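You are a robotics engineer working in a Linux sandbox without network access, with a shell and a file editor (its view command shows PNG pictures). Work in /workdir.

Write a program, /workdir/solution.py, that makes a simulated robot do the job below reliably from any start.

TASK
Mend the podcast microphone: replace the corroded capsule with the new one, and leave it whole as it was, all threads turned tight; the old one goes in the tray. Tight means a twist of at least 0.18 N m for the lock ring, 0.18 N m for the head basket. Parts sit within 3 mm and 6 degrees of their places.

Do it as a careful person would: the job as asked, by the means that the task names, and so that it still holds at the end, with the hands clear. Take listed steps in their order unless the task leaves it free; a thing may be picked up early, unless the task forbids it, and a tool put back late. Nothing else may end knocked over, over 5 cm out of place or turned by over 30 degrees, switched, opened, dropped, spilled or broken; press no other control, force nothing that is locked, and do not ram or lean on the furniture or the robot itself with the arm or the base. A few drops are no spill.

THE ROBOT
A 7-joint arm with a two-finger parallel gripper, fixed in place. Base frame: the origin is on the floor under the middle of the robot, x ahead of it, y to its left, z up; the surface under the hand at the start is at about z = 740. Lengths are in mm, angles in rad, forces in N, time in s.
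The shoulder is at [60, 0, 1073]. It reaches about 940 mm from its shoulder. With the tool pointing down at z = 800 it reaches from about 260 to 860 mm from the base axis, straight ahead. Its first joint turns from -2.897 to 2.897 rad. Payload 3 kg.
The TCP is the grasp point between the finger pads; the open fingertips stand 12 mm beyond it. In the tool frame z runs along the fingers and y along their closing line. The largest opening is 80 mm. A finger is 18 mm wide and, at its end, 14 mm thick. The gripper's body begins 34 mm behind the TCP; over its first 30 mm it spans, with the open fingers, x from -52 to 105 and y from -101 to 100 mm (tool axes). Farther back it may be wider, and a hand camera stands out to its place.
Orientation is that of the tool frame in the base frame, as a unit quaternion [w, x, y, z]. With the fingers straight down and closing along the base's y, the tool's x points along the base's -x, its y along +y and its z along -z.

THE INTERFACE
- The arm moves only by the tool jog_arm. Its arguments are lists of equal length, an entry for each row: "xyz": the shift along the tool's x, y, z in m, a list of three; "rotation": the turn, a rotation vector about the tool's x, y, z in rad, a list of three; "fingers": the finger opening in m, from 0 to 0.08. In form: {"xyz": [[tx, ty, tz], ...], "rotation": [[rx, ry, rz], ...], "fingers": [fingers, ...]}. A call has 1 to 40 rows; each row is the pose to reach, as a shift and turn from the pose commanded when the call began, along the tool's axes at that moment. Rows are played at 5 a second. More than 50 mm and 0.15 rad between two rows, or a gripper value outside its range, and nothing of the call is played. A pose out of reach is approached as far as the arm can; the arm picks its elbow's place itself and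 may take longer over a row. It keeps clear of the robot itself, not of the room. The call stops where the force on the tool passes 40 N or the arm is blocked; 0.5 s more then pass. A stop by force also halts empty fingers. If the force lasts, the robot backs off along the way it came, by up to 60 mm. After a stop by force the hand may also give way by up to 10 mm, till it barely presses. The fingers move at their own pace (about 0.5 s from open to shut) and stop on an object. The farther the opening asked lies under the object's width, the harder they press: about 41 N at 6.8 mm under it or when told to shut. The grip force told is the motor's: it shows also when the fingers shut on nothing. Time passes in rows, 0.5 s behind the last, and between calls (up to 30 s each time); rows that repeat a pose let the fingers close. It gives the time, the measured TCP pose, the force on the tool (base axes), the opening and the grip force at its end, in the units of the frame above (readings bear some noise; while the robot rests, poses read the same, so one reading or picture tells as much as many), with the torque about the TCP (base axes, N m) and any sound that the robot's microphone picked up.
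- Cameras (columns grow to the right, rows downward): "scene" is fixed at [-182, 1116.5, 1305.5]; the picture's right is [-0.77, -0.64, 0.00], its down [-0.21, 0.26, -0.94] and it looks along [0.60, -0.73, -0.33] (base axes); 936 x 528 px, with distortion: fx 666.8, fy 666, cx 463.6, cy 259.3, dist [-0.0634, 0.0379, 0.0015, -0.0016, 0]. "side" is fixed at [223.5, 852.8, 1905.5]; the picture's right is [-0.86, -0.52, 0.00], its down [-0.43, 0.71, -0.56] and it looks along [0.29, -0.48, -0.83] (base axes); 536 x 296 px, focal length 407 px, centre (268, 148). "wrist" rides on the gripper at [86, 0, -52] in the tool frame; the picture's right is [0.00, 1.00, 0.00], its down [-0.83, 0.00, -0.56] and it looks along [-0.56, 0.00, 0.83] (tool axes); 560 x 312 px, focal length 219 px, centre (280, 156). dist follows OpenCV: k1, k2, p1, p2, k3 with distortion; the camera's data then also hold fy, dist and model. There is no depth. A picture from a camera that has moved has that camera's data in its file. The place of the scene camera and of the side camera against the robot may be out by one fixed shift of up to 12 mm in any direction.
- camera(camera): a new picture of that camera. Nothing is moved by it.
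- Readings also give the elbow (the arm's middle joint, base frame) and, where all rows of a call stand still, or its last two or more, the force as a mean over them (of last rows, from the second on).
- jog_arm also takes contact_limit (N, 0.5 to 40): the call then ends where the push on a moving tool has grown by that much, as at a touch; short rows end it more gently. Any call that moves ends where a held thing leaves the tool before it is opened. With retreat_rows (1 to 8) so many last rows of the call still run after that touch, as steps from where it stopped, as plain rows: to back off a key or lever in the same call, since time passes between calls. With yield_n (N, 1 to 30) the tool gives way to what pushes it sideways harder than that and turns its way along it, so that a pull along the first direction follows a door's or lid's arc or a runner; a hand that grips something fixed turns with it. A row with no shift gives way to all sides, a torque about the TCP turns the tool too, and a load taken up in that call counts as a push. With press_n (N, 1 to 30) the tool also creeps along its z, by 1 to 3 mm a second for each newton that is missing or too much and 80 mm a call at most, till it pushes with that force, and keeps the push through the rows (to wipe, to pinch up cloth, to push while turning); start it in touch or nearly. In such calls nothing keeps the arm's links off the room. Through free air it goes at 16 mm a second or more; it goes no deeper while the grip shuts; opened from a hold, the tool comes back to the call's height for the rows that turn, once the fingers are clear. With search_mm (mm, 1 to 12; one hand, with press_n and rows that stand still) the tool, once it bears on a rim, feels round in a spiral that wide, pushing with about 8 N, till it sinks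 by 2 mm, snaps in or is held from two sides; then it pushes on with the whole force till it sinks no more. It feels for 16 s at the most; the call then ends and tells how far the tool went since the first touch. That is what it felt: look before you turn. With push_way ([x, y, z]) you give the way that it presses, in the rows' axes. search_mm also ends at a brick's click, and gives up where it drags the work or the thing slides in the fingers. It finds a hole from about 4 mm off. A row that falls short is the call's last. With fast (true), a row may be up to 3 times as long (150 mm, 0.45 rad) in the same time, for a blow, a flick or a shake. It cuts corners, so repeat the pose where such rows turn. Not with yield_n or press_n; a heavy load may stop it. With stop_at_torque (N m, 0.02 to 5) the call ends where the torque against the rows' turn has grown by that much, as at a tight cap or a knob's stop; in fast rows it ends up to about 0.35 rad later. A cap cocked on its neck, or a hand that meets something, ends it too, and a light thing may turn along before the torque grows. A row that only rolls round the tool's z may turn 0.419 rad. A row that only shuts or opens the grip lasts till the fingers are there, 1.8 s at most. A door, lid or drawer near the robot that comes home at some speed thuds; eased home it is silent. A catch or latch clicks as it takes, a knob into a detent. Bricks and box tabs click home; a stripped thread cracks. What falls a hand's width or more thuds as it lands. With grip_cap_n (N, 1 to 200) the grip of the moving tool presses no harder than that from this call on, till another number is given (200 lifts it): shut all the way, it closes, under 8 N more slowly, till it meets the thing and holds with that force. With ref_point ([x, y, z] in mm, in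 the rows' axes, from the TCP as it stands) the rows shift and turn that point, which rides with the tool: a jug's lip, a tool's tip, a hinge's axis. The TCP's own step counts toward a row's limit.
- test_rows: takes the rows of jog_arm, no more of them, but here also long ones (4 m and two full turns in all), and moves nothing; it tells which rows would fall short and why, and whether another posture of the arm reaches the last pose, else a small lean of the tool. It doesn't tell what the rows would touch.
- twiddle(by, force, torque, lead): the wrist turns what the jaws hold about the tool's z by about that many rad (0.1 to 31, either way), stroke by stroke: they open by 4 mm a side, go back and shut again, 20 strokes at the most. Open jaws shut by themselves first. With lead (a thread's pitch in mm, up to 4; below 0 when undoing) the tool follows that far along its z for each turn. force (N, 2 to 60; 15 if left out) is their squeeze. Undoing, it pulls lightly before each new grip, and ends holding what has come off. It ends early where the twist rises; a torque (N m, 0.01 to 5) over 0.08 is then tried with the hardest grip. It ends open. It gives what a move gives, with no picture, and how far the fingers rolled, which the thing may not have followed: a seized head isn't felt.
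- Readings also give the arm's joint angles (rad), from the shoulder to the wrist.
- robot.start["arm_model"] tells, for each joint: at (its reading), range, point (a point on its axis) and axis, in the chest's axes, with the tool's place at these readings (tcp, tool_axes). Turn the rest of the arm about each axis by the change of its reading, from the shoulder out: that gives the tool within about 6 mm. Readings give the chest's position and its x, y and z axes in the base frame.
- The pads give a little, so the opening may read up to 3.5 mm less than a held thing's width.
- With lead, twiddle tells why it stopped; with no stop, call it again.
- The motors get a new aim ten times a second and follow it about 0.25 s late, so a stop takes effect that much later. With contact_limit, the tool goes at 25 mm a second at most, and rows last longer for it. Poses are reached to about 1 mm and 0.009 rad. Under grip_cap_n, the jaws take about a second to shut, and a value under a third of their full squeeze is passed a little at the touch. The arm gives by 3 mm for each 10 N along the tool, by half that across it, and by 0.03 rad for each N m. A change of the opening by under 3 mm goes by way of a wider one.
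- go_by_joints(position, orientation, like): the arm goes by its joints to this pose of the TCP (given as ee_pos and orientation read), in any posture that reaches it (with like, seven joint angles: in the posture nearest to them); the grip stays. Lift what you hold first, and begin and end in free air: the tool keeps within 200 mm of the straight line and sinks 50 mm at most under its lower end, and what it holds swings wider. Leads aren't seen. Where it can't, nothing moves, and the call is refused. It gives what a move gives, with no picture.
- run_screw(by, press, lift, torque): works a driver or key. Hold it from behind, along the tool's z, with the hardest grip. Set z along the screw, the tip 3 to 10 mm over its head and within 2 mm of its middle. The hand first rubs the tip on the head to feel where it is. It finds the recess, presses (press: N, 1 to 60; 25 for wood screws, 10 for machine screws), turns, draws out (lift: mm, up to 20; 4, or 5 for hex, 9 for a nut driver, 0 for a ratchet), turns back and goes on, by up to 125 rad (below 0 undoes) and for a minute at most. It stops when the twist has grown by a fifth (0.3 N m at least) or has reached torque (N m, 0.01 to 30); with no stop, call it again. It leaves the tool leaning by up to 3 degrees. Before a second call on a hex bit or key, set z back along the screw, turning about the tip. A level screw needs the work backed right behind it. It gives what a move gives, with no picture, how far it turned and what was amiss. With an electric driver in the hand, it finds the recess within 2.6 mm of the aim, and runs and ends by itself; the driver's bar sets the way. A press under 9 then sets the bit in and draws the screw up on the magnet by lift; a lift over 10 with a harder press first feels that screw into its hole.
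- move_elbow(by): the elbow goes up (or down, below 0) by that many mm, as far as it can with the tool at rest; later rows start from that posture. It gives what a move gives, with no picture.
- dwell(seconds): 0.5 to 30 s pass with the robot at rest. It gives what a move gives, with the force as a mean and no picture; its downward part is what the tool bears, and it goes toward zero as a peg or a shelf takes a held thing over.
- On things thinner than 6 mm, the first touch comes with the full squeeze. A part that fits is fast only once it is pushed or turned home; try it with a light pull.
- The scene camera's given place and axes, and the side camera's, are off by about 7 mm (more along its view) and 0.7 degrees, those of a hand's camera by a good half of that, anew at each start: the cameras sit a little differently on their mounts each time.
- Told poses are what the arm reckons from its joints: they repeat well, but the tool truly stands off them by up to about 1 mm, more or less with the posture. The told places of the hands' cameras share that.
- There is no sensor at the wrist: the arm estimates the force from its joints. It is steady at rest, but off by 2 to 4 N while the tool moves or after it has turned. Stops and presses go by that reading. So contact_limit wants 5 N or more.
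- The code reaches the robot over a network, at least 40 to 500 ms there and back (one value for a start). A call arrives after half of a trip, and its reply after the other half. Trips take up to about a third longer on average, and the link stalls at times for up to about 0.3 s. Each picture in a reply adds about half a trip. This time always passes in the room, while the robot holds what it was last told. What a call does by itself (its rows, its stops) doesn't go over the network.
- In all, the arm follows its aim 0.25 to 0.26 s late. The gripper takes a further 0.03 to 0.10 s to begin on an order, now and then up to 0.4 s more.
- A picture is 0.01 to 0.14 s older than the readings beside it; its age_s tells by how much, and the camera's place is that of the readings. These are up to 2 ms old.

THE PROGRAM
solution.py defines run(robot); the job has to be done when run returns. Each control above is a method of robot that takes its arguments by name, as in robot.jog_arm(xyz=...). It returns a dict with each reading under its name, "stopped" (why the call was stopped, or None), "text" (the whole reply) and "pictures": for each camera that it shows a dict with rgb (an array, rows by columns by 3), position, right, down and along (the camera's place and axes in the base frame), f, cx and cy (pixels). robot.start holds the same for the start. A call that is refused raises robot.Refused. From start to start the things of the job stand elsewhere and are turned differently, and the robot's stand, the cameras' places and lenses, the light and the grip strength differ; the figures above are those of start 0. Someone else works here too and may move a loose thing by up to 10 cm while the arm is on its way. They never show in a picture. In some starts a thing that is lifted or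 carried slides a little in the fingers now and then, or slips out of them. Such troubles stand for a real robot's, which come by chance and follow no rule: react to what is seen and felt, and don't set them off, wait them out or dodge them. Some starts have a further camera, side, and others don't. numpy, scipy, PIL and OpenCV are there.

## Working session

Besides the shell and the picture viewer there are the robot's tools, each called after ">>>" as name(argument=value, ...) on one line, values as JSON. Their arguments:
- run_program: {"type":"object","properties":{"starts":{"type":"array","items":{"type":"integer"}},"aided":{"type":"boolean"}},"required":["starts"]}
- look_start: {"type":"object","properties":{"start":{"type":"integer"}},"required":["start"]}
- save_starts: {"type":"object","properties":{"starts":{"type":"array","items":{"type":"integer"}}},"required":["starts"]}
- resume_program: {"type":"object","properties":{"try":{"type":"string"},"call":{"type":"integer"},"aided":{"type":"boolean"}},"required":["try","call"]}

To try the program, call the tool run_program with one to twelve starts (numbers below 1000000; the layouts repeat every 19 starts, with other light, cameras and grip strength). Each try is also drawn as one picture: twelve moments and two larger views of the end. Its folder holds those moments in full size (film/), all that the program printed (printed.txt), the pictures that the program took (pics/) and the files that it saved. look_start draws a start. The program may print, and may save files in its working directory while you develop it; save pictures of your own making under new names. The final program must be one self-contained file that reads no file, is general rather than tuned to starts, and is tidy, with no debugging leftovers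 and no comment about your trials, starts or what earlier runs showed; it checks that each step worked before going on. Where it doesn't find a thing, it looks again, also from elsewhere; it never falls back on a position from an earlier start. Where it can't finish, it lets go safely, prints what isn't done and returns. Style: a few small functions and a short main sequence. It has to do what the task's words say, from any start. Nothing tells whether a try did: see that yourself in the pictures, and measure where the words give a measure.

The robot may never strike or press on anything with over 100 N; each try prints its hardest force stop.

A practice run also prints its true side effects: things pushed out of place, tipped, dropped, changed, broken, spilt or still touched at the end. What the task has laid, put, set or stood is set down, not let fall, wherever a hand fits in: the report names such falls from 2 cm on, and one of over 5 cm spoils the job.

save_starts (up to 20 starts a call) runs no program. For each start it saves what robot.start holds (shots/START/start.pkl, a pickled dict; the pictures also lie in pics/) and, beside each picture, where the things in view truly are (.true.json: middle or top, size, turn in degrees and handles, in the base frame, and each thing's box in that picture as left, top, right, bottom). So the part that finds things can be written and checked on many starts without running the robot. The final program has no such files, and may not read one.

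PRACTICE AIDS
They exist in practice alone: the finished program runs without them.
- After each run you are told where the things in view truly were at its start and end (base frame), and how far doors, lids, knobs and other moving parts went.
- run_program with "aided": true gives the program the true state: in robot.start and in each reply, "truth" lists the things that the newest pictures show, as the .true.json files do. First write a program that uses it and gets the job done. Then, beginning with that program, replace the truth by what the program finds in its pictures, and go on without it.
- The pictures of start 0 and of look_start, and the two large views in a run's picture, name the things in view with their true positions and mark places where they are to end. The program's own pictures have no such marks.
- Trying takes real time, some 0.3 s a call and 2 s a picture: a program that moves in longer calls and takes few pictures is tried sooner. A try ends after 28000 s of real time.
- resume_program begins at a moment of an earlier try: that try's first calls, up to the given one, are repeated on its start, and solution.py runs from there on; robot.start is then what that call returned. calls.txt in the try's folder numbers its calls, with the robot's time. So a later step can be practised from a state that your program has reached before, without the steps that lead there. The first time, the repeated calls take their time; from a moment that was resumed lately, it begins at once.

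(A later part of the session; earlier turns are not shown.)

```bash
cd /workdir && ls && cat build.sh && wc -l src/*.py && cat src/a_vision.py src/b_arm.py
```

```text
build.sh
dev
pics
runs
shots
solution.py
src
start0
summ.py
cd /workdir; cat src/a_vision.py src/b_arm.py src/c_chart.py src/d_job.py > src/whole.py; cat src/whole.py "$@" > solution.py; python3 -c "import solution" && wc -l solution.py
  157 src/a_vision.py
  138 src/b_arm.py
   72 src/c_chart.py
  586 src/d_job.py
  953 src/whole.py
 1906 total
"""Replace the corroded capsule of a podcast microphone.

Every part is a solid of revolution, found by matching its outline in wrist pictures.
Lengths are in mm and angles in rad, in the base frame unless said otherwise.
"""
from collections import namedtuple
from itertools import product

import cv2
import numpy as np
from scipy.spatial.transform import Rotation

UP = np.array([0.0, 0.0, 1.0])

# Profiles: (radius, height) from the bottom up, about a part's middle or the body's foot.
BODY = [(64, 0), (64, 11), (20, 21), (25.5, 30), (25.5, 59.7), (20.6, 60), (20.6, 66),
        (14.4, 67), (14.4, 79), (8.5, 79)]
CAPSULE = [(6.3, -18), (6.3, -8), (14, -8), (14, -6), (11, -6), (11, 16.6), (9.6, 18)]
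RING = [(15.3, -6), (19, -6), (19, 6), (11.4, 6)]
FOAM = [(11.7, -14), (18, -14), (18, 12.4), (16.4, 14)]
BASKET = [(21.5, -32), (26, -32), (26, -18), (25, -18), (25.3, 24), (24, 28.3), (17, 32)]

Pose = namedtuple("Pose", "centre axis")


# ---------------------------------------------------------------- seeing

def unit(v):
    return v / np.maximum(np.linalg.norm(v, axis=-1, keepdims=True), 1e-9)


def sample(image, pixels):
    """Image values at a two-dimensional array of pixel places; zero outside the image."""
    return cv2.remap(image, pixels.astype(np.float32), None, cv2.INTER_LINEAR)


def outline(profiles, pose, eye):
    """Points and tangents of the rims and flanks that can be seen from eye."""
    to_eye = eye - pose.centre
    side = unit(np.cross(pose.axis, to_eye))
    frame = np.array([np.cross(side, pose.axis), side, pose.axis])
    eye = frame @ to_eye
    rows = []
    for profile in profiles:
        for r, z in profile:
            a = np.linspace(0, 2 * np.pi, int(12 + 1.6 * r), endpoint=False)
            rows.append(np.c_[r * np.cos(a), r * np.sin(a), z + 0 * a, -np.sin(a), np.cos(a), 0 * a])
        for (r0, z0), (r1, z1) in zip(profile, profile[1:]):
            slope = (r1 - r0) / max(z1 - z0, 1e-6)
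            cos = (r0 + slope * (eye[2] - z0)) / eye[0]
            if z1 - z0 > 3 and abs(cos) < 1:
                rise = np.arange(1.0, z1 - z0, 2.0)[:, None]
                for sin in np.sqrt(1 - cos ** 2) * np.array([-1, 1]):
                    way = np.array([slope * cos, slope * sin, 1])
                    rows.append(np.c_[[r0 * cos, r0 * sin, z0] + rise * way, way + 0 * rise])
    points, tangents = np.hsplit(np.vstack(rows), 2)
    rays = points[:, None] + unit(eye - points)[:, None] * np.geomspace(0.5, 130, 36)[:, None]
    radii = np.hypot(rays[..., 0], rays[..., 1])
    inside = [radii < np.interp(rays[..., 2], p[:, 1], p[:, 0], 0, 0) - 0.05 for p in profiles]
    seen = ~np.any(inside, axis=(0, 2))
    return pose.centre + points[seen] @ frame, tangents[seen] @ frame


class View:
    """A wrist picture. mount, shared by all views, is the camera's error: a shift and a turn."""

    def __init__(self, picture, mount):
        self.picture, self.mount = picture, mount
        self.told = np.array([picture[k] for k in ("right", "down", "along")])
        rgb = cv2.GaussianBlur(picture["rgb"].astype(np.float32), (0, 0), 0.7)
        self.rgb = rgb * np.float32(170 / max(np.percentile(rgb, 90), 10))
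        log = np.log(rgb + 4)
        self.tint = np.dstack([log[..., 0] - log[..., 1], log[..., 1] - log[..., 2], log[..., 1]])
        gy, gx = np.gradient(np.sqrt(self.rgb + 10), axis=(0, 1))
        grain = np.dstack([t.sum(2) for t in (gx * gx - gy * gy, 2 * gx * gy, gx * gx + gy * gy)])
        grain = cv2.GaussianBlur(grain, (0, 0), 0.7)
        self.grain = grain / (grain[..., 2:] + 0.1)

    @property
    def eye(self):
        return self.picture["position"] + self.mount[:3] @ self.told

    def project(self, points):
        q = (points - self.eye) @ self.told.T @ Rotation.from_rotvec(self.mount[3:]).as_matrix()
        return q[..., :2] / np.maximum(q[..., 2:], 1) * self.picture["f"] + [self.picture["cx"], self.picture["cy"]]

    def shows(self, pixels):
        """Which pixels lie in the picture and clear of the open fingers."""
        across, down = np.moveaxis(pixels / self.rgb.shape[1::-1] - 0.5, -1, 0)
        fingers = (down > 0.2) & (abs(across) > 0.13) & (abs(across) < 0.12 + 0.55 * down)
        return (abs(across) < 0.49) & (abs(down) < 0.485) & ~fingers

    def contour(self, profiles, pose):
        points, tangents = outline(profiles, pose, self.eye)
        pixels = self.project(points)
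        return points, pixels, unit(self.project(points + 0.5 * tangents) - pixels)[:, ::-1] * [1, -1]

    def likeness(self, profiles, axis, centres):
        """How well the picture's edges run along the outline, for each of some nearby centres."""
        middle = centres.mean(0)
        points, _, normals = (values[::2] for values in self.contour(profiles, Pose(middle, axis)))
        nx, ny = normals.T
        grain = sample(self.grain, self.project(points - middle + centres[:, None]))
        return (grain[..., 0] @ (nx * nx - ny * ny) + grain[..., 1] @ (2 * nx * ny)) / len(points)

    def misfit(self, profiles, pose, reach):
        """Pixels from the outline to the nearest edges, their weights, and their
        derivatives by a shift and turn of the pose and of the mount."""
        points, pixels, normals = self.contour(profiles, pose)
        steps = np.arange(-reach - 0.75, reach + 0.8, 0.25)
        lines = pixels[:, None] + steps[:, None] * normals[:, None]
        colours = sum(sample(self.rgb, lines + k * normals[:, None, ::-1] * [1, -1]) for k in (-1, 0, 1)) / 3
        slopes, steps = np.linalg.norm(colours[:, 6:] - colours[:, :-6], axis=2), steps[4:-4]
        peaks = slopes[:, 1:-1] * (slopes[:, 1:-1] >= np.maximum(slopes[:, 2:], slopes[:, :-2]))
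        best = (peaks * np.exp(-0.5 * (steps / reach) ** 2)).argmax(1)
        strength = peaks[np.arange(len(best)), best] ** 2
        by_shift = ((self.project(points[:, None] + 0.1 * np.eye(3)) - pixels[:, None]) * normals[:, None]).sum(2) / 0.1
        derivatives = np.c_[by_shift, np.cross(points - pose.centre, by_shift),
                            -by_shift @ self.told.T, np.cross(by_shift, points - self.eye) @ self.told.T]
        return steps[best], self.shows(pixels) * strength / (strength + 100), derivatives


def refine(views, profiles, pose, slack, axes=np.eye(3), reaches=(4, 3, 2, 2, 1.5)):
    """Pull a pose onto the edges; returns it with the share of its outline that the edges bear out.

    slack tells how far it may shift along and turn about axes; six further values free the mount.
    """
    scale = np.diag(np.r_[slack, np.zeros(12 - len(slack))])
    scale[:6] = np.kron(np.eye(2), axes) @ scale[:6]
    total = np.zeros(12)
    for reach in reaches:
        gaps, weights, derivatives = map(np.concatenate, zip(*(v.misfit(profiles, pose, reach) for v in views)))
        derivatives, step = derivatives @ scale, np.zeros(12)
        for width in reach * np.array([1, 0.5, 0.3, 0.3]):
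            trust = weights / (1 + ((gaps - derivatives @ step) / width) ** 2)
            weighted = derivatives.T * trust / 4
            step = np.linalg.solve(weighted @ derivatives + np.eye(12), weighted @ gaps - total)
        total += step
        change = scale @ step
        pose = Pose(pose.centre + change[:3], unit(pose.axis + np.cross(change[3:6], pose.axis)))
        views[0].mount += change[6:]
    return pose, np.mean(weights * np.exp(-0.5 * ((gaps - derivatives @ step) / 0.7) ** 2))


def matches(views, profiles, guesses):
    """Poses that suit the views, the best first. guesses are pairs of an axis and many centres."""
    found = []
    for axis, centres in guesses:
        patches = np.round((centres - centres.mean(0)) / 70) @ [1, 1e2, 1e4]
        for patch in np.unique(patches):
            near = centres[patches == patch]
            seeing = [v for v in views if v.shows(v.project(near.mean(0))) or len(views) == 1]
            seeing = sorted(seeing, key=lambda v: np.linalg.norm(v.eye - near[0]))[:3]
            if seeing:
                scores = sum(v.likeness(profiles, axis, near) for v in seeing) / (len(seeing) + 0.3)
                found.append((scores.max(), Pose(near[scores.argmax()], axis)))
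    return sorted(found, key=lambda item: -item[0])


# ---------------------------------------------------------------- moving

Hand = namedtuple("Hand", "tcp yaw lean")
TABLE = 740.0
CAMERA, SIGHT = np.array([86.0, 0.0, -52.0]), np.array([-0.56, 0.0, 0.83])


class Setback(Exception):
    """Something didn't go as planned; the step may look again and retry."""


def heading(v):
    return np.arctan2(v[1], v[0])


def towards(angle):
    return np.array([np.cos(angle), np.sin(angle), 0.0])


def attitude(yaw, lean):
    """Tool axes: fingers down and the camera looking towards yaw; a positive lean raises the camera."""
    return Rotation.from_euler("ZY", [yaw, lean]).as_matrix() * [-1, 1, -1]


def raised(hand, by):
    return hand._replace(tcp=hand.tcp + by * UP)


def aimed(point, distance, yaw, lean=0.0):
    """The hand whose camera looks at point from that far."""
    return Hand(point - attitude(yaw, lean) @ (CAMERA + distance * SIGHT), yaw, lean)


class Arm:
    def __init__(self, robot):
        self.robot, self.state, self.opening = robot, robot.start, 80.0
        self.shoulder = np.add(robot.start["chest position"], robot.start["arm_model"]["point"][0])

    @property
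    def tcp(self):
        return np.array(self.state["ee_pos"], float)

    @property
    def axes(self):
        return Rotation.from_quat(np.roll(self.state["orientation"], -1)).as_matrix()

    @property
    def width(self):
        return self.state["gripper_width"]

    @property
    def hand(self):
        axes = self.axes
        return Hand(self.tcp, heading(axes[:, 1]) - np.pi / 2, np.arctan2(axes[2, 0], -axes[2, 2]))

    def bearing(self, point):
        return heading(point - self.shoulder)

    def radius(self, points):
        return np.linalg.norm((points - self.shoulder)[..., :2], axis=-1)

    def around(self, bearing, radius, height, twist=0.0):
        """An upright hand at that bearing and radius from the shoulder."""
        return Hand(np.r_[self.shoulder[:2], height] + radius * towards(bearing), bearing + twist, 0.0)

    def twist(self, hand):
        """Yaw against the arm's bearing, counted within the range of the last joint."""
        return (hand.yaw - self.bearing(hand.tcp) + 2.35) % (2 * np.pi) - 2.35

    def reaches(self, hand):
        along = attitude(hand.yaw, hand.lean)[:, 2]
        flange = hand.tcp - 207 * along - self.shoulder
        wrist = np.hypot(flange @ along, np.linalg.norm(np.cross(flange, along)) - 88)
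        twist = self.twist(hand)
        return 240 < wrist < 712 and -1.8 < twist - min(hand.lean, 0) * np.sin(twist) < 3.4

    def strain(self, hand):
        """Leaning sideways comes easiest, and pointing outwards near the base hardest."""
        outwards = attitude(hand.yaw, hand.lean)[:, 2] @ towards(self.bearing(hand.tcp))
        return 0.3 * abs(outwards) + 4 * max(0, outwards - max(0, self.radius(hand.tcp) / 450 - 1))

    def jog(self, shifts, turns, **options):
        """Play rows; False if they were stopped."""
        self.state = self.robot.jog_arm(xyz=(shifts / 1000).tolist(), rotation=np.array(turns).tolist(),
                                        fingers=[self.opening / 1000] * len(shifts), **options)
        if "left the tool" in (self.state["stopped"] or ""):
            raise Setback("it slipped out of the fingers")
        return not self.state["stopped"]

    def move(self, goal, step=40.0, **options):
        """Go straight to goal by at most step a row; False if stopped on the way."""
        start = self.hand
        turn = self.bearing(goal.tcp) + self.twist(goal) - self.bearing(start.tcp) - self.twist(start)
        shift, tilt = goal.tcp - start.tcp, goal.lean - start.lean
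        count = int(max(np.linalg.norm(shift) / step, np.hypot(turn, tilt) / 0.13)) + 1
        shares = np.r_[np.arange(1, count + 1) / count, 1]
        for chunk in np.array_split(shares, max(count // 40, int(np.hypot(turn, tilt) / 2.8)) + 1):
            turns = [self.axes.T @ attitude(start.yaw + s * turn, start.lean + s * tilt) for s in chunk]
            shifts = (start.tcp + chunk[:, None] * shift - self.tcp) @ self.axes
            if not self.jog(shifts, Rotation.from_matrix(turns).as_rotvec(), **options):
                return False
        return True

    def go(self, goal, step=40.0, within=6.0, **options):
        """Move through free air, and correct till the hand is that near to goal."""
        for _ in range(3):
            self.move(goal, step, **options)
            miss = np.linalg.norm((self.tcp - goal.tcp) * [1, 1, 0.5])
            if miss < within:
                return
        if miss > 3:
            if not self.state["stopped"]:
                self.straighten()
            raise Setback("the hand couldn't get where it was sent")

    def straighten(self):
        """Rise into free air, and bring the joints back to a posture like the first."""
        self.move(raised(self.hand, max(0, TABLE + 250 - self.tcp[2])), 15)
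        if self.tcp[2] > TABLE + 180:
            home = self.around(self.bearing(self.tcp), 555, TABLE + 360)
            self.move(home._replace(yaw=home.yaw + self.twist(self.hand)), 15)
            orientation = np.roll(Rotation.from_matrix(attitude(home.yaw, 0)).as_quat(), 1)
            self.state = self.robot.go_by_joints(position=home.tcp.tolist(), orientation=orientation.tolist(),
                                                 like=self.robot.start["joint angles"])

    def roll(self, angle, advance=0.0, step=0.3, **options):
        """Turn about the tool's axis, clockwise seen from above; False if stopped."""
        shares = np.linspace(0, 1, int(abs(angle) / step) + 2)[1:, None]
        return self.jog(shares * advance * UP, shares * angle * UP, **options)

    def fingers(self, opening, **options):
        self.opening = min(opening, 80.0)
        self.jog(np.zeros((3, 3)), np.zeros((3, 3)), **options)

    def rest(self):
        self.state = self.robot.dwell(seconds=1)
```

```bash
cd /workdir && cat src/c_chart.py
```

```text
# ---------------------------------------------------------------- the bench from above

CELL = 2.5
TRAY_AREA = 110 * 90


def distance_to(mask):
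    return CELL * cv2.distanceTransform(np.uint8(~mask), cv2.DIST_L2, 5)


def without_specks(mask, size):
    return cv2.morphologyEx(np.uint8(mask), cv2.MORPH_OPEN, np.ones((size, size)))


def largest_patch(mask):
    """The rectangle round the largest piece of a mask, as a mask."""
    contours = cv2.findContours(without_specks(mask, 3), cv2.RETR_EXTERNAL, cv2.CHAIN_APPROX_SIMPLE)[0]
    filled = np.zeros(mask.shape, np.uint8)
    if contours:
        corners = cv2.boxPoints(cv2.minAreaRect(max(contours, key=cv2.contourArea)))
        cv2.fillConvexPoly(filled, np.int32(np.round(corners)), 1)
    return filled > 0


class Chart:
    """Where the board and the tray lie, and where board and table are bare."""

    def __init__(self, views, foot):
        steps = np.arange(-640, 640, CELL)
        self.points = foot + np.dstack(np.meshgrid(steps, steps, [0.0]))
        pixels = [np.float32(view.project(self.points)) for view in views]
        seen = np.array([v.shows(p) for v, p in zip(views, pixels)])
        tints = np.array([sample(v.tint, p) for v, p in zip(views, pixels)])
        smooth = seen & [sample(v.grain, p)[..., 2] < 0.5 for v, p in zip(views, pixels)]

        def like(region):
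            usual = np.median(tints[smooth & region], axis=0)
            votes = smooth & (abs(tints - usual) < [0.1, 0.13, 0.9]).all(-1)
            return cv2.medianBlur(np.uint8(2 * votes.sum(0) > seen.sum(0)), 3) > 0, usual

        board, self.board_tint = like(abs(self.away(foot) - 85) < 10)
        self.beyond = distance_to(largest_patch(board))
        table, _ = like((self.beyond > 15) & (self.beyond < 60))
        self.bare = np.where(self.beyond > 0, without_specks(table, 13) > 0, board)
        self.floor = np.where(self.beyond > 10, TABLE, foot[2])
        self.tray = None
        for view in views:
            self.spot_tray(view)

    def away(self, point):
        return np.linalg.norm((self.points - point)[..., :2], axis=-1)

    def cells(self, points):
        index = np.clip(np.round((points - self.points[0, 0]) / CELL).astype(int), 0, len(self.points) - 1)
        return index[..., 1], index[..., 0]

    def spot_tray(self, view):
        """Note where the red tray is, if the view shows all of it."""
        tint = sample(view.tint, view.project(self.points + 18 * UP)) - self.board_tint
        tray = largest_patch((tint[..., 0] > 0.45) & (tint[..., 1] < 0.15) & (self.beyond < 120))
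        whole = 0.85 < tray.sum() * CELL ** 2 / TRAY_AREA < 1.3
        if whole:
            self.tray = tray
        return whole

    def tray_floor(self):
        return self.points[self.tray].mean(0) + 4 * UP

    def in_tray(self, point):
        return distance_to(~self.tray)[self.cells(point)] > 12
```

```bash
cd /workdir && cat src/d_job.py
```

```text
# ---------------------------------------------------------------- finding things

LEAD = 1 / (2 * np.pi)                    # a thread's advance for each rad
THREAD = 3.0                              # its length
TIGHT = 0.25                              # N m: what is asked, with a margin
LIGHT = 11                                # N: a squeeze that slips before the whole microphone turns
SEATED = 2.3                              # the most that a part may seem to be above its seat
UNDO_FROM, DO_UP_FROM = -1.7, 3.3         # the ends of a stroke of the wrist
TO_STAND, TO_FIT = 0.95, 1.25             # how far the hand can lean over the board, and over the microphone
HOVER = 45.0
TWISTS = np.linspace(UNDO_FROM, DO_UP_FROM, 26)
HAND = np.array(list(product((-28, 0, 28), range(-100, 101, 20), (-34, -90)))
                + [(x, y, z) for y in (-24, 0, 24) for x, z in
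                   ((55, -45), (70, -42), (86, -40), (105, -58), (-52, -44), (-55, -100), (-60, -160), (-70, -220))])
FINGERTIPS = np.array([(x, y, 12) for x in (-9, 9) for y in (-22, -8, 8, 22)])


class Part:
    """seat: height of its middle on the microphone; hold: how far above its middle it is gripped;
    tint: its log red/green and green/blue against the board's."""

    def __init__(self, name, profile, tint, seat, hold, squeeze, threaded=False):
        self.name, self.profile, self.tint = name, np.array(profile, float), tint
        self.seat, self.hold, self.squeeze, self.threaded = seat, hold, squeeze, threaded
        self.radius = np.interp(hold, self.profile[:, 1], self.profile[:, 0])
        self.bulk = np.linalg.norm(self.profile, axis=1).max()
        self.lying = min(np.arange(1.4, 1.8, 0.01), key=lambda t: self.depth([np.sin(t), 0, np.cos(t)]))
        self.pose, self.tight, self.fallen = None, False, False

    def width(self, hand):
        """Its size between the fingers of that hand."""
        endwise = by_ends(self.pose.axis @ attitude(hand.yaw, hand.lean))
        return 2 * (self.depth(UP) if endwise else self.radius)

    def depth(self, axis):
        """How far it reaches below its middle."""
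        return (self.profile @ [np.hypot(*axis[:2]), -axis[2]]).max()

    def tilt_to_rest(self, axis):
        """The least tilt at which a hand that has its axis so can put it down."""
        tilts = np.sign(slant(axis)) * np.array([0, self.lying, np.pi])
        return min(tilts, key=lambda tilt: max(awkwardness(slant(axis) - tilt), awkwardness(TO_STAND + 0.05)))


def by_ends(axis):
    """Whether a part with this axis in the tool frame is held by its ends."""
    return abs(axis[1]) > 0.7


def slant(axis):
    """The lean of the hand that brings such a part most upright."""
    return 0.0 if by_ends(axis) else np.arctan2(axis[0], -axis[2])


def awkwardness(lean):
    """How far a lean is from the one that keeps both the camera and the hand's back highest."""
    return abs(lean - 0.17)


def can_right(axis, most_lean):
    return not by_ends(axis) and -0.5 < slant(axis) < most_lean


def tilted(*tilts):
    """Axes all round at these tilts."""
    return [np.sin(tilt) * towards(angle) + np.cos(tilt) * UP for tilt in tilts
            for angle in np.linspace(0, 2 * np.pi, 1 + int(19.5 * np.sin(tilt)), endpoint=False)]


def grid(centre, across, along, span, step=1.5):
    a, b = np.mgrid[-span:span + step:step, -span:span + step:step].reshape(2, -1, 1)
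    return centre + a * across + b * along


class Bench:
    """Keeps track of where everything is, and takes the hand about without touching it."""

    def __init__(self, robot, parts):
        self.robot, self.arm, self.parts = robot, Arm(robot), parts
        self.mount = np.zeros(6)
        self.foot = self.chart = None
        self.held = self.in_hand = None
        self.surveys, self.tried_grips = 0, []

    def look(self):
        return View(self.robot.camera(camera="wrist")["pictures"]["wrist"], self.mount)

    def gap(self, part):
        """How far a part is above its seat; infinite if it isn't on the microphone."""
        if part.pose is None or np.linalg.norm((part.pose.centre - self.foot)[:2]) > 8 or part.pose.axis[2] < 0.9:
            return np.inf
        return part.pose.centre[2] - self.foot[2] - part.seat

    def stack(self):
        """Profiles of the body and of all that is on it."""
        return [np.array(BODY, float)] + [p.profile + [0, p.seat + self.gap(p)]
                                          for p in self.parts if self.gap(p) < np.inf]

    def top(self):
        return self.foot[2] + max(profile[-1, 1] for profile in self.stack())

    def move_microphone(self, foot):
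        for part in self.parts:
            if self.gap(part) < np.inf:
                part.pose = Pose(part.pose.centre + foot - self.foot, part.pose.axis)
        self.foot = foot

    def heights(self, wanted):
        """How high things reach all over the chart, leaving out the part that is wanted."""
        chart = self.chart
        bare = chart.bare | (abs(chart.beyond - 9) < 8)
        if wanted:
            bare = bare | (chart.away(wanted.pose.centre) < wanted.bulk + 12)
        inside = np.maximum(distance_to(bare) - CELL, 0)
        heights = chart.floor + np.where(chart.beyond > 0, np.minimum(1.7 * inside, 260), np.minimum(4 * inside, 23))
        things = [(self.foot, 64, self.foot[2] + 18), (self.foot, 26, self.top())]
        things += [(p.pose.centre, p.bulk, p.pose.centre[2] + p.depth(-p.pose.axis))
                   for p in self.parts if p.pose and p is not wanted and self.gap(p) == np.inf]
        for centre, radius, top in things:
            heights = np.maximum(heights, (top + 6) * (chart.away(centre) < radius + 10))
        return heights

    def choose(self, options, wanted=None):
        """The hand that the arm reaches best and that keeps clearest.

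        An option is a cost and a hand, and perhaps a further hand that is to follow from it.
        """
        heights, loose = self.heights(wanted), wanted and self.gap(wanted) == np.inf

        def price(hand):
            points = HAND
            if loose:
                points = np.vstack([HAND, FINGERTIPS + np.sign(FINGERTIPS) * [0, wanted.width(hand) / 2, 0]])
            body = hand.tcp + points @ attitude(hand.yaw, hand.lean).T
            overlap = np.maximum(heights[self.chart.cells(body)] + 1 - body[:, 2], 0)
            return self.arm.strain(hand) + 0.5 * np.sqrt(overlap).sum()

        options = [option for option in options if all(map(self.arm.reaches, option[1:]))]
        if not options:
            raise Setback("it is out of the arm's reach")
        return min(options, key=lambda option: option[0] + sum(map(price, option[1:])))[1]

    def travel(self, goal):
        """Go to goal over the top of everything. Long turns are made upright, in easy reach."""
        arm, start = self.arm, self.arm.hand
        step, overhang = (15, self.held.bulk + np.linalg.norm(self.in_hand.centre)) if self.held else (40, 20)
        level = self.top() + 18 + overhang
        turn = abs(arm.twist(goal) - arm.twist(start))
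        if np.linalg.norm((goal.tcp - start.tcp)[:2]) > 15 or max(turn, abs(goal.lean - start.lean)) > 0.2:
            if start.tcp[2] < level:
                arm.go(raised(start, level - start.tcp[2]), step)
            if turn > 1.8 and max(abs(start.lean), abs(goal.lean)) > 0.2:
                middle = (start.tcp + goal.tcp) / 2
                for end in start, goal:
                    arm.go(arm.around(arm.bearing(middle), min(arm.radius(middle), 720), level, arm.twist(end)), step)
            if goal.tcp[2] < level:
                arm.go(raised(goal, level - goal.tcp[2]), step)
        arm.go(goal, step)

    def look_from(self, hand):
        self.travel(hand)
        return self.look()

    def find_microphone(self, profiles):
        """Look round the table for the microphone, and return where its foot is."""
        for bearing in (0.5, 0.0, 1.0, -0.5, 1.5, -1.0):
            self.arm.go(raised(self.arm.hand, max(0, TABLE + 210 - self.arm.tcp[2])))
            self.arm.go(self.arm.around(bearing, 430, TABLE + 340))
            view = self.look()
            centres = grid(self.arm.around(bearing, 600, TABLE + 10).tcp, towards(0), towards(np.pi / 2), 350, 5)
            for _, guess in matches([view], profiles, [(UP, centres[view.shows(view.project(centres))])])[:2]:
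                pose, support = refine([view], profiles, guess, [10, 10, 10, 0, 0, 0])
                if support > 0.42:
                    return pose.centre
        raise Setback("the microphone is nowhere to be seen")

    def calibrate(self, fitted):
        """Circle the whole microphone to learn its exact place, and how the camera sits on the hand."""
        self.foot = self.find_microphone([np.array(BODY, float)] + [p.profile + [0, p.seat] for p in fitted])
        for part in fitted:
            part.pose = Pose(self.foot + part.seat * UP, UP)
        views = []
        for twist, lean in ((-1.5, 0), (-1.1, -0.6), (0, 0), (1.6, 0.5), (1.9, -0.6), (1.6, 0), (3.1, 0)):
            yaw = self.arm.bearing(self.foot) + twist
            self.arm.go(Hand(self.foot + 172 * UP + 120 * lean * towards(yaw), yaw, lean), within=1.5)
            views.append(self.look())
        pose, support = refine(views, self.stack(), Pose(self.foot, UP), [20] * 3 + [0] * 3 + [5] * 3 + [0.01] * 3,
                               reaches=(20, 16, 12, 8, 5, 3, 2, 2, 1.5))
        if support < 0.42:
            self.mount *= 0
            raise Setback("the views of the microphone don't agree")
        self.move_microphone(pose.centre)
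        return True

    def track_microphone(self, view):
        guesses = [(UP, grid(self.foot, towards(0), towards(np.pi / 2), 9))]
        for _, guess in matches([view], self.stack(), guesses):
            pose, support = refine([view], self.stack(), guess, [3, 3, 0, 0, 0, 0])
            if support > 0.27:
                return self.move_microphone(pose.centre)
        self.move_microphone(np.r_[self.find_microphone(self.stack())[:2], self.foot[2]])
        raise Setback("the microphone wasn't where it had been")

    def survey(self):
        """Chart the bench anew, each time from somewhat other places; returns the views."""
        self.arm.fingers(80)
        bearing = self.arm.bearing(self.foot) + 0.2 * np.sin(2.4 * self.surveys)
        self.surveys += 1
        stands = [(turn, 400, 320) for turn in (-0.55, 0, 0.55)]
        stands += [(turn, 700, 290) for turn in (0.5, 0.2, -0.1, -0.45)]
        views = [self.look_from(self.arm.around(bearing + turn, radius, TABLE + height))
                 for turn, radius, height in stands]
        chart = Chart(views, self.foot)
        if chart.tray is None:
            raise Setback("the tray is nowhere to be seen")
        self.chart = chart
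        return views

    def has_colour(self, part, view, pose):
        """Whether the view shows the part's colour at that pose, and another round it."""
        spokes = view.contour([part.profile], pose)[0] - pose.centre
        halo = 1.3 * part.bulk * unit(np.cross(spokes, pose.centre - view.eye))
        inner, outer = np.median(sample(view.tint, view.project(pose.centre + [0.85 * spokes, halo])), axis=1)
        return (view.shows(view.project(pose.centre))
                and all(abs((inner - self.chart.board_tint)[:2] - part.tint) < [0.38, 0.6])
                and np.linalg.norm((inner - outer) * [1, 1, 0.3]) > 0.25 * np.linalg.norm(part.tint))

    def recognise(self, part, views, guesses, slacks, least, axes=np.eye(3)):
        """The pose that the part's outline and colour bear out, or None. Of the slacks,
        a later one counts only where it fits clearly better."""
        best = None
        for _, guess in matches(views, [part.profile], guesses)[:12]:
            for rank, slack in enumerate(slacks):
                pose, support = refine(views, [part.profile], guess, slack, axes)
                if support - 0.06 * rank > least and self.has_colour(part, views[0], pose):
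                    best, least = pose, support - 0.06 * rank
        return best

    def on_the_axis(self, part):
        return [(UP, self.foot + (part.seat + np.arange(0, 45.0))[:, None] * UP)]

    def at_rest(self, part, cells):
        """Guesses for all the ways in which a part may stand or lie in some cells of the chart."""
        chart = self.chart
        for other in self.parts:
            if other.pose and other is not part:
                cells = cells & (chart.away(other.pose.centre) > other.radius + 6)
        floor = chart.floor + np.interp(chart.away(self.foot), (20, 64, 65), (21, 11, 0)) + 4 * chart.tray
        spots = np.c_[chart.points[cells][:, :2], floor[cells]]
        return [(axis, spots + part.depth(axis) * UP) for axis in tilted(0, part.lying, np.pi) if len(spots)]

    def inspect(self, part, point):
        """Look for a part near a point, closely and from two sides that the microphone doesn't hide."""
        distance = np.linalg.norm((point - self.foot)[:2])
        way = heading(self.foot - point) if 30 < distance < 150 else self.arm.bearing(point)
        stands = list(product(self.arm.bearing(point) + TWISTS, (0, -0.15, -0.3, -0.45), (200, 250, 330)))
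        views = [self.look_from(self.choose(
            (height / 200 - lean - 4 * np.cos(yaw - way - side), aimed(point, height / np.cos(0.6 - lean), yaw, lean))
            for yaw, lean, height in stands)) for side in (-0.8, 0.8)]
        askew = [(axis, point + np.mgrid[-15:16:2.5, -15:16:2.5, -10:16:2.5].reshape(3, -1).T)
                 for axis in tilted(*np.arange(1, 9) * np.pi / 9)]
        guesses = self.at_rest(part, self.chart.away(point) < 30) + self.on_the_axis(part) * (distance < 30).item()
        slacks = [3, 3, 0, 0, 0, 0.3], [3, 3, 5, 0.2, 0.2, 0.3]
        part.pose = (self.recognise(part, views, guesses, slacks, 0.5)
                     or self.recognise(part, views, guesses + askew, slacks, 0.38))

    def search(self, part):
        """Look for a part all over the bench, then closely at the likeliest places."""
        views, visited = self.survey(), []
        chart = self.chart
        cells = (~chart.bare & ((chart.beyond == 0) | (distance_to(chart.bare) < 35))
                 & (chart.beyond < 250) & (self.arm.radius(chart.points) < 930))
        cells[::2, ::2] = cells[1::2, 1::2] = False
        for _, guess in matches(views, [part.profile], self.at_rest(part, cells) + self.on_the_axis(part)):
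            fresh = len(visited) < 5 and all(np.linalg.norm(guess.centre - point) > 25 for point in visited)
            if fresh and any(self.has_colour(part, view, guess) for view in views):
                visited.append(guess.centre)
                self.inspect(part, guess.centre)
                if part.pose:
                    return True
        raise Setback(f"the {part.name} is nowhere to be seen")

    def confirm(self, part):
        """Measure a part from close above; False if it isn't there."""
        view = self.look()
        self.chart.spot_tray(view)
        if self.gap(part) < np.inf:
            self.track_microphone(view)
        if self.gap(part) < np.inf and part.pose.axis[2] > 0.985:
            guesses, slacks = self.on_the_axis(part), ([0.1, 0.1, 3, 0, 0, 0], [2, 2, 3, 0.1, 0.1, 0])
        else:
            guesses = [(part.pose.axis, grid(part.pose.centre, towards(0), towards(np.pi / 2), 18))]
            slacks = ([3, 3, 0, 0, 0, 0.2],)
        pose = self.recognise(part, [view], guesses, slacks, 0.33)
        part.pose = pose or part.pose
        return pose is not None

    def check_hold(self, view):
        """Measure how the held part sits between the pads: much as before, or else slid further."""
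        tcp, axes = self.arm.tcp, self.arm.axes
        slacks = [3, 0.5, 3, 0, 0, 0], [3, 0.5, 3, 0, 0.4, 0]
        for span, least in (0, 0.42), (15, 0.27):
            centres = grid(tcp + axes @ self.in_hand.centre, axes[:, 0], axes[:, 2], span)
            pose = self.recognise(self.held, [view], [(axes @ self.in_hand.axis, centres)], slacks, least, axes)
            if pose:
                self.in_hand = Pose((pose.centre - tcp) @ axes, pose.axis @ axes)
                return


# ---------------------------------------------------------------- handling things

class Fitter(Bench):
    def grip_for(self, part, yaw, lean):
        """The hand with its pads on the part and its fingertips just off the ground."""
        (centre, axis), axes = part.pose, attitude(yaw, lean)
        hold = 0 if by_ends(axis @ axes) else part.hold * np.sign(axis[2] + 0.5)
        tcp = centre + hold * axis - 3 * axes[:, 2]
        tcp[2] = max(tcp[2], centre[2] - part.depth(axis) + 1.5 + 12 * np.cos(lean) + 9 * abs(np.sin(lean)))
        return Hand(tcp, yaw, lean)

    def grips(self, part, twist, most_lean):
        """Ways to grip a part, with costs. Those that can't bring it upright serve to lay it better."""
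        centre, axis = part.pose
        tried = [hand for hand in self.tried_grips if np.linalg.norm(hand.tcp - centre) < 30]
        for yaw, lean in product(self.arm.bearing(centre) + TWISTS, np.arange(-12, 21) * 0.05):
            in_hand = axis @ attitude(yaw, lean)
            askew = np.hypot(in_hand[0], in_hand[2]) if by_ends(in_hand) else abs(in_hand[1])
            if askew < 0.35:
                hand, needed = self.grip_for(part, yaw, lean), slant(in_hand)
                tilt = part.tilt_to_rest(in_hand)
                detour = 2 * max(abs(tilt), part.lying) + max(awkwardness(lean), awkwardness(needed - tilt))
                cost = abs(needed) if can_right(in_hand, most_lean) else detour
                cost += sum(np.cos(h.yaw - yaw) > 0.9 and abs(h.lean - lean) < 0.3 for h in tried)
                yield 2 * cost + 3 * askew + 0.03 * abs(self.arm.twist(hand) - twist), hand

    def approach(self, part, twist=0.0, most_lean=TO_STAND):
        """Hover over a part, finding it again if it has moved; returns the hand that would grip it."""
        for _ in range(3):
            if not part.pose:
                self.search(part)
            hand = self.choose(self.grips(part, twist if self.gap(part) < np.inf else 0, most_lean), part)
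            self.travel(raised(hand, HOVER))
            self.arm.fingers(80)
            if self.confirm(part):
                return self.grip_for(part, hand.yaw, hand.lean)
            self.inspect(part, part.pose.centre)
        raise Setback(f"the {part.name} can't be made out")

    def close_on(self, part):
        self.arm.fingers(0, grip_cap_n=part.squeeze)
        if not -5 < self.arm.width - part.width(self.arm.hand) < 4:
            raise Setback(f"the fingers missed the {part.name}")

    def take_hold(self, part, hand):
        if self.gap(part) == np.inf:
            self.tried_grips.append(hand)
        self.arm.fingers(part.width(hand) + 16)
        self.arm.go(raised(hand, HOVER - 8), within=2)
        self.arm.go(hand, 5, within=0.4, contact_limit=10)
        self.close_on(part)

    def release(self):
        if self.arm.opening == 0:
            self.arm.fingers(self.arm.width + 15)

    def let_go(self):
        self.held = None
        self.release()
        self.arm.go(raised(self.arm.hand, HOVER), 10)

    def grip_anew(self, part, twist):
        """Let go of a part on its thread, swing the wrist back and grip again."""
        arm, height = self.arm, self.arm.tcp[2]
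        self.release()
        arm.roll(arm.twist(arm.hand) - twist, step=0.4)
        arm.go(Hand(np.r_[self.foot[:2], height], arm.bearing(self.foot) + twist, 0), within=0.4)
        self.close_on(part)

    def unscrew(self, part):
        """Turn stroke by stroke till a light pull lifts the part off."""
        arm, squeeze = self.arm, part.squeeze if self.gap(part) < SEATED else LIGHT
        for _ in range(7):
            if arm.move(raised(arm.hand, 7), 0.6, contact_limit=7, grip_cap_n=part.squeeze):
                return
            if arm.twist(arm.hand) > UNDO_FROM + 0.5:
                self.grip_anew(part, UNDO_FROM)
            stroke = DO_UP_FROM - arm.twist(arm.hand)
            arm.roll(-stroke, -stroke * LEAD - 0.7, grip_cap_n=squeeze)
            squeeze = LIGHT
        raise Setback(f"the {part.name} doesn't come off")

    def resistance(self):
        """The torque against a slight further turn: by how much its reading drops as the fingers open."""
        self.arm.roll(0.12, step=0.03)
        strained = self.arm.state["ft_torque"][2]
        self.release()
        return strained - self.arm.state["ft_torque"][2]

    def screw_down(self, part):
        """Spin the part down its thread, then snug it bit by bit; True once it has felt tight three times."""
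        arm, to_spin, felt_tight = self.arm, min(self.gap(part), THREAD) / LEAD, 0
        for _ in range(20):
            if arm.twist(arm.hand) < UNDO_FROM + 0.5:
                self.grip_anew(part, DO_UP_FROM)
            else:
                self.close_on(part)
            if to_spin > 0:
                stroke = min(arm.twist(arm.hand) - UNDO_FROM, to_spin)
                arm.move(raised(arm.hand, -4), 0.6, contact_limit=5, grip_cap_n=LIGHT)
                arm.roll(stroke, stroke * LEAD)
                to_spin -= stroke
            elif (torque := self.resistance()) > TIGHT:
                felt_tight += 1
                if felt_tight == 3:
                    return True
            elif torque < TIGHT / 3 and not felt_tight:
                to_spin = 1.5
        return False

    def pick(self, part, hand):
        self.take_hold(part, hand)
        centre, axis = (part.pose.centre - self.arm.tcp) @ self.arm.axes, part.pose.axis @ self.arm.axes
        self.in_hand = Pose(centre * [1, 0, 1], unit(axis * ([0, 1, 0] if by_ends(axis) else [1, 0, 1])))
        if part.threaded and self.gap(part) < THREAD + SEATED:
            self.unscrew(part)
        self.held, part.pose = part, None
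        self.arm.go(raised(self.arm.hand, 30), 5, contact_limit=12)

    def holding_at(self, centre, yaw, tilt):
        """The hand that has the held part's middle at centre, tilted by that much."""
        lean = slant(self.in_hand.axis) - tilt
        return Hand(centre - attitude(yaw, lean) @ self.in_hand.centre, yaw, lean)

    def placings(self, centre, tilt):
        """Ways to put the held part at centre; where it will lie, with the grip that then rights it."""
        for twist in TWISTS:
            hand = self.holding_at(centre, self.arm.bearing(centre) + twist, tilt)
            axis = attitude(hand.yaw, hand.lean) @ self.in_hand.axis
            following = [Hand(centre + 3 * UP, heading(-axis), -0.55)] if axis[2] < 0.5 else []
            yield 0.03 * abs(twist), hand, *following

    def offer(self, centre, above, tilt=0.0):
        """Carry the held part to above a place, and take a look there."""
        view = self.look_from(raised(self.choose(self.placings(centre, tilt)), above))
        self.check_hold(view)
        return view

    def lower(self, centre, above, tilt=0.0):
        """Ease the held part down till it bears; returns how far above centre that is."""
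        hand = self.holding_at(centre, self.arm.hand.yaw, tilt)
        self.arm.go(raised(hand, above), 5, within=0.3, contact_limit=8)
        self.arm.move(raised(hand, -7), 1.2, contact_limit=5)
        return self.arm.tcp[2] - hand.tcp[2]

    def set_down(self, in_tray=False):
        """Stand the held part in the tray or on a free spot; lay it if the grip doesn't allow that."""
        part, axis = self.held, self.in_hand.axis
        tilt = part.tilt_to_rest(axis)
        depth = part.depth(attitude(0, slant(axis) - tilt) @ axis) * UP
        centre = self.tray_spot(depth, tilt) if in_tray else self.free_spot(depth, tilt)
        self.offer(centre, 25, tilt)
        if self.lower(centre, 6, tilt) > 4 and self.lower(centre, 5, tilt) > 10:
            self.chart.bare &= self.chart.away(centre) > 30
            raise Setback(f"something is in the way of the {part.name}")
        part.pose = Pose(centre, self.arm.axes @ self.in_hand.axis if tilt or by_ends(axis) else UP)
        self.let_go()

    def tray_spot(self, depth, tilt):
        """The place in the middle of the tray, as seen from over it, or from higher if need be."""
        for above in (60, 230):
            if self.chart.spot_tray(self.offer(self.chart.tray_floor() + depth, above, tilt)):
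                return self.chart.tray_floor() + depth
        raise Setback("the tray isn't where it had been")

    def free_spot(self, depth, tilt):
        """A bare place on the board in easy reach, near the microphone but with room for the hand."""
        chart = self.chart
        room = np.minimum(distance_to(~chart.bare | (chart.beyond > 0)), chart.away(self.foot) - 90)
        for other in self.parts:
            if other.pose:
                room = np.minimum(room, chart.away(other.pose.centre) - 2 * other.bulk)
        costs = (np.maximum(55 - room, 0) / 15 + abs(chart.away(self.foot) - 5 * self.held.bulk) / 300
                 + np.maximum(self.arm.radius(chart.points) - 750, 0) / 15)[::8, ::8].ravel()
        spots = chart.points[::8, ::8].reshape(-1, 3) + depth
        hand = self.choose((costs[i] + cost, *hands) for i in costs.argsort()[:120]
                           for cost, *hands in self.placings(spots[i], tilt))
        return hand.tcp + attitude(hand.yaw, hand.lean) @ self.in_hand.centre

    def insert(self):
        """Put the held part on the microphone, trying a little to the side where it catches."""
        part = self.held
        above = self.top() - self.foot[2] - part.seat + part.depth(UP) + 2
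        for attempt in range(7):
            view, hand = self.offer(self.foot + part.seat * UP, above + 12), self.arm.hand
            if hand.lean > 0.4:           # from so far above, the fingers hide the microphone
                view = self.look_from(hand._replace(tcp=hand.tcp + 70 * towards(hand.yaw)))
            self.track_microphone(view)
            aside = 0.6 * np.sqrt(attempt) * towards(2.4 * attempt)
            gap = self.lower(self.foot + part.seat * UP + aside, above)
            if gap < 2 + THREAD * part.threaded:
                break
        part.pose = Pose(self.foot + (part.seat + gap) * UP, UP)
        self.let_go()

    def free_hand(self):
        """After a setback: set down what is still held, or else open the fingers."""
        if self.held and self.arm.width > 8:
            self.set_down()
        elif self.arm.opening == 0:
            if self.held:
                self.held.fallen = True
            self.let_go()


# ---------------------------------------------------------------- the job
# Each step looks at how things stand. It returns True if its goal is met, and else does what comes next.

def take_off(fitter, part):
    hand = fitter.approach(part, UNDO_FROM * part.threaded)
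    if np.linalg.norm((part.pose.centre - fitter.foot)[:2]) > 45:
        return True
    fitter.pick(part, hand)
    fitter.set_down()


def scrap(fitter, part):
    hand = fitter.approach(part)
    if fitter.chart.in_tray(part.pose.centre) and not part.fallen:
        return True
    part.fallen = False
    fitter.pick(part, hand)
    fitter.set_down(in_tray=True)


def fit(fitter, part):
    hand = fitter.approach(part, DO_UP_FROM * part.threaded, TO_FIT)
    gap = fitter.gap(part)
    if gap < SEATED and part.tight == part.threaded:
        return True
    if part.threaded and gap < THREAD + SEATED:
        fitter.take_hold(part, hand)
        part.tight = fitter.screw_down(part)
        part.pose = Pose(fitter.foot + part.seat * UP, UP)
        fitter.let_go()
        return
    fitter.pick(part, hand)
    if can_right(fitter.in_hand.axis, TO_FIT + 0.05):
        fitter.insert()
    else:
        fitter.set_down()


def withdraw(fitter, by):
    return fitter.arm.move(raised(fitter.arm.hand, by))


def carry_out(fitter, step, subject, tries=14):
    for _ in range(tries):
        try:
            fitter.free_hand()
            if step(fitter, subject):
                return True
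        except (Setback, fitter.robot.Refused) as trouble:
            print("setback:", trouble)
            fitter.arm.rest()
    return False


def run(robot):
    old = Part("corroded capsule", CAPSULE, (0.65, 0.35), seat=87, hold=7, squeeze=30)
    new = Part("new capsule", CAPSULE, (0.0, 0.0), seat=87, hold=7, squeeze=30)
    ring = Part("lock ring", RING, (0.2, 0.9), seat=79, hold=4.5, squeeze=200, threaded=True)
    foam = Part("foam insert", FOAM, (0.15, 1.25), seat=99, hold=11, squeeze=12)
    basket = Part("head basket", BASKET, (-0.05, -0.15), seat=92, hold=11, squeeze=21, threaded=True)
    fitter = Fitter(robot, [old, new, ring, foam, basket])
    steps = [("find the microphone", Bench.calibrate, [old, ring, foam, basket]),
             ("find the new capsule", Bench.search, new),
             *((f"take off the {part.name}", take_off, part) for part in (basket, foam, ring)),
             ("put the corroded capsule in the tray", scrap, old),
             *((f"fit the {part.name}", fit, part) for part in (new, ring, foam, basket))]
    while steps and carry_out(fitter, *steps[0][1:]):
        steps.pop(0)
    carry_out(fitter, withdraw, 80, tries=3)
    print("not done: " + ", ".join(name for name, _, _ in steps) if steps else "the microphone is mended")
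```

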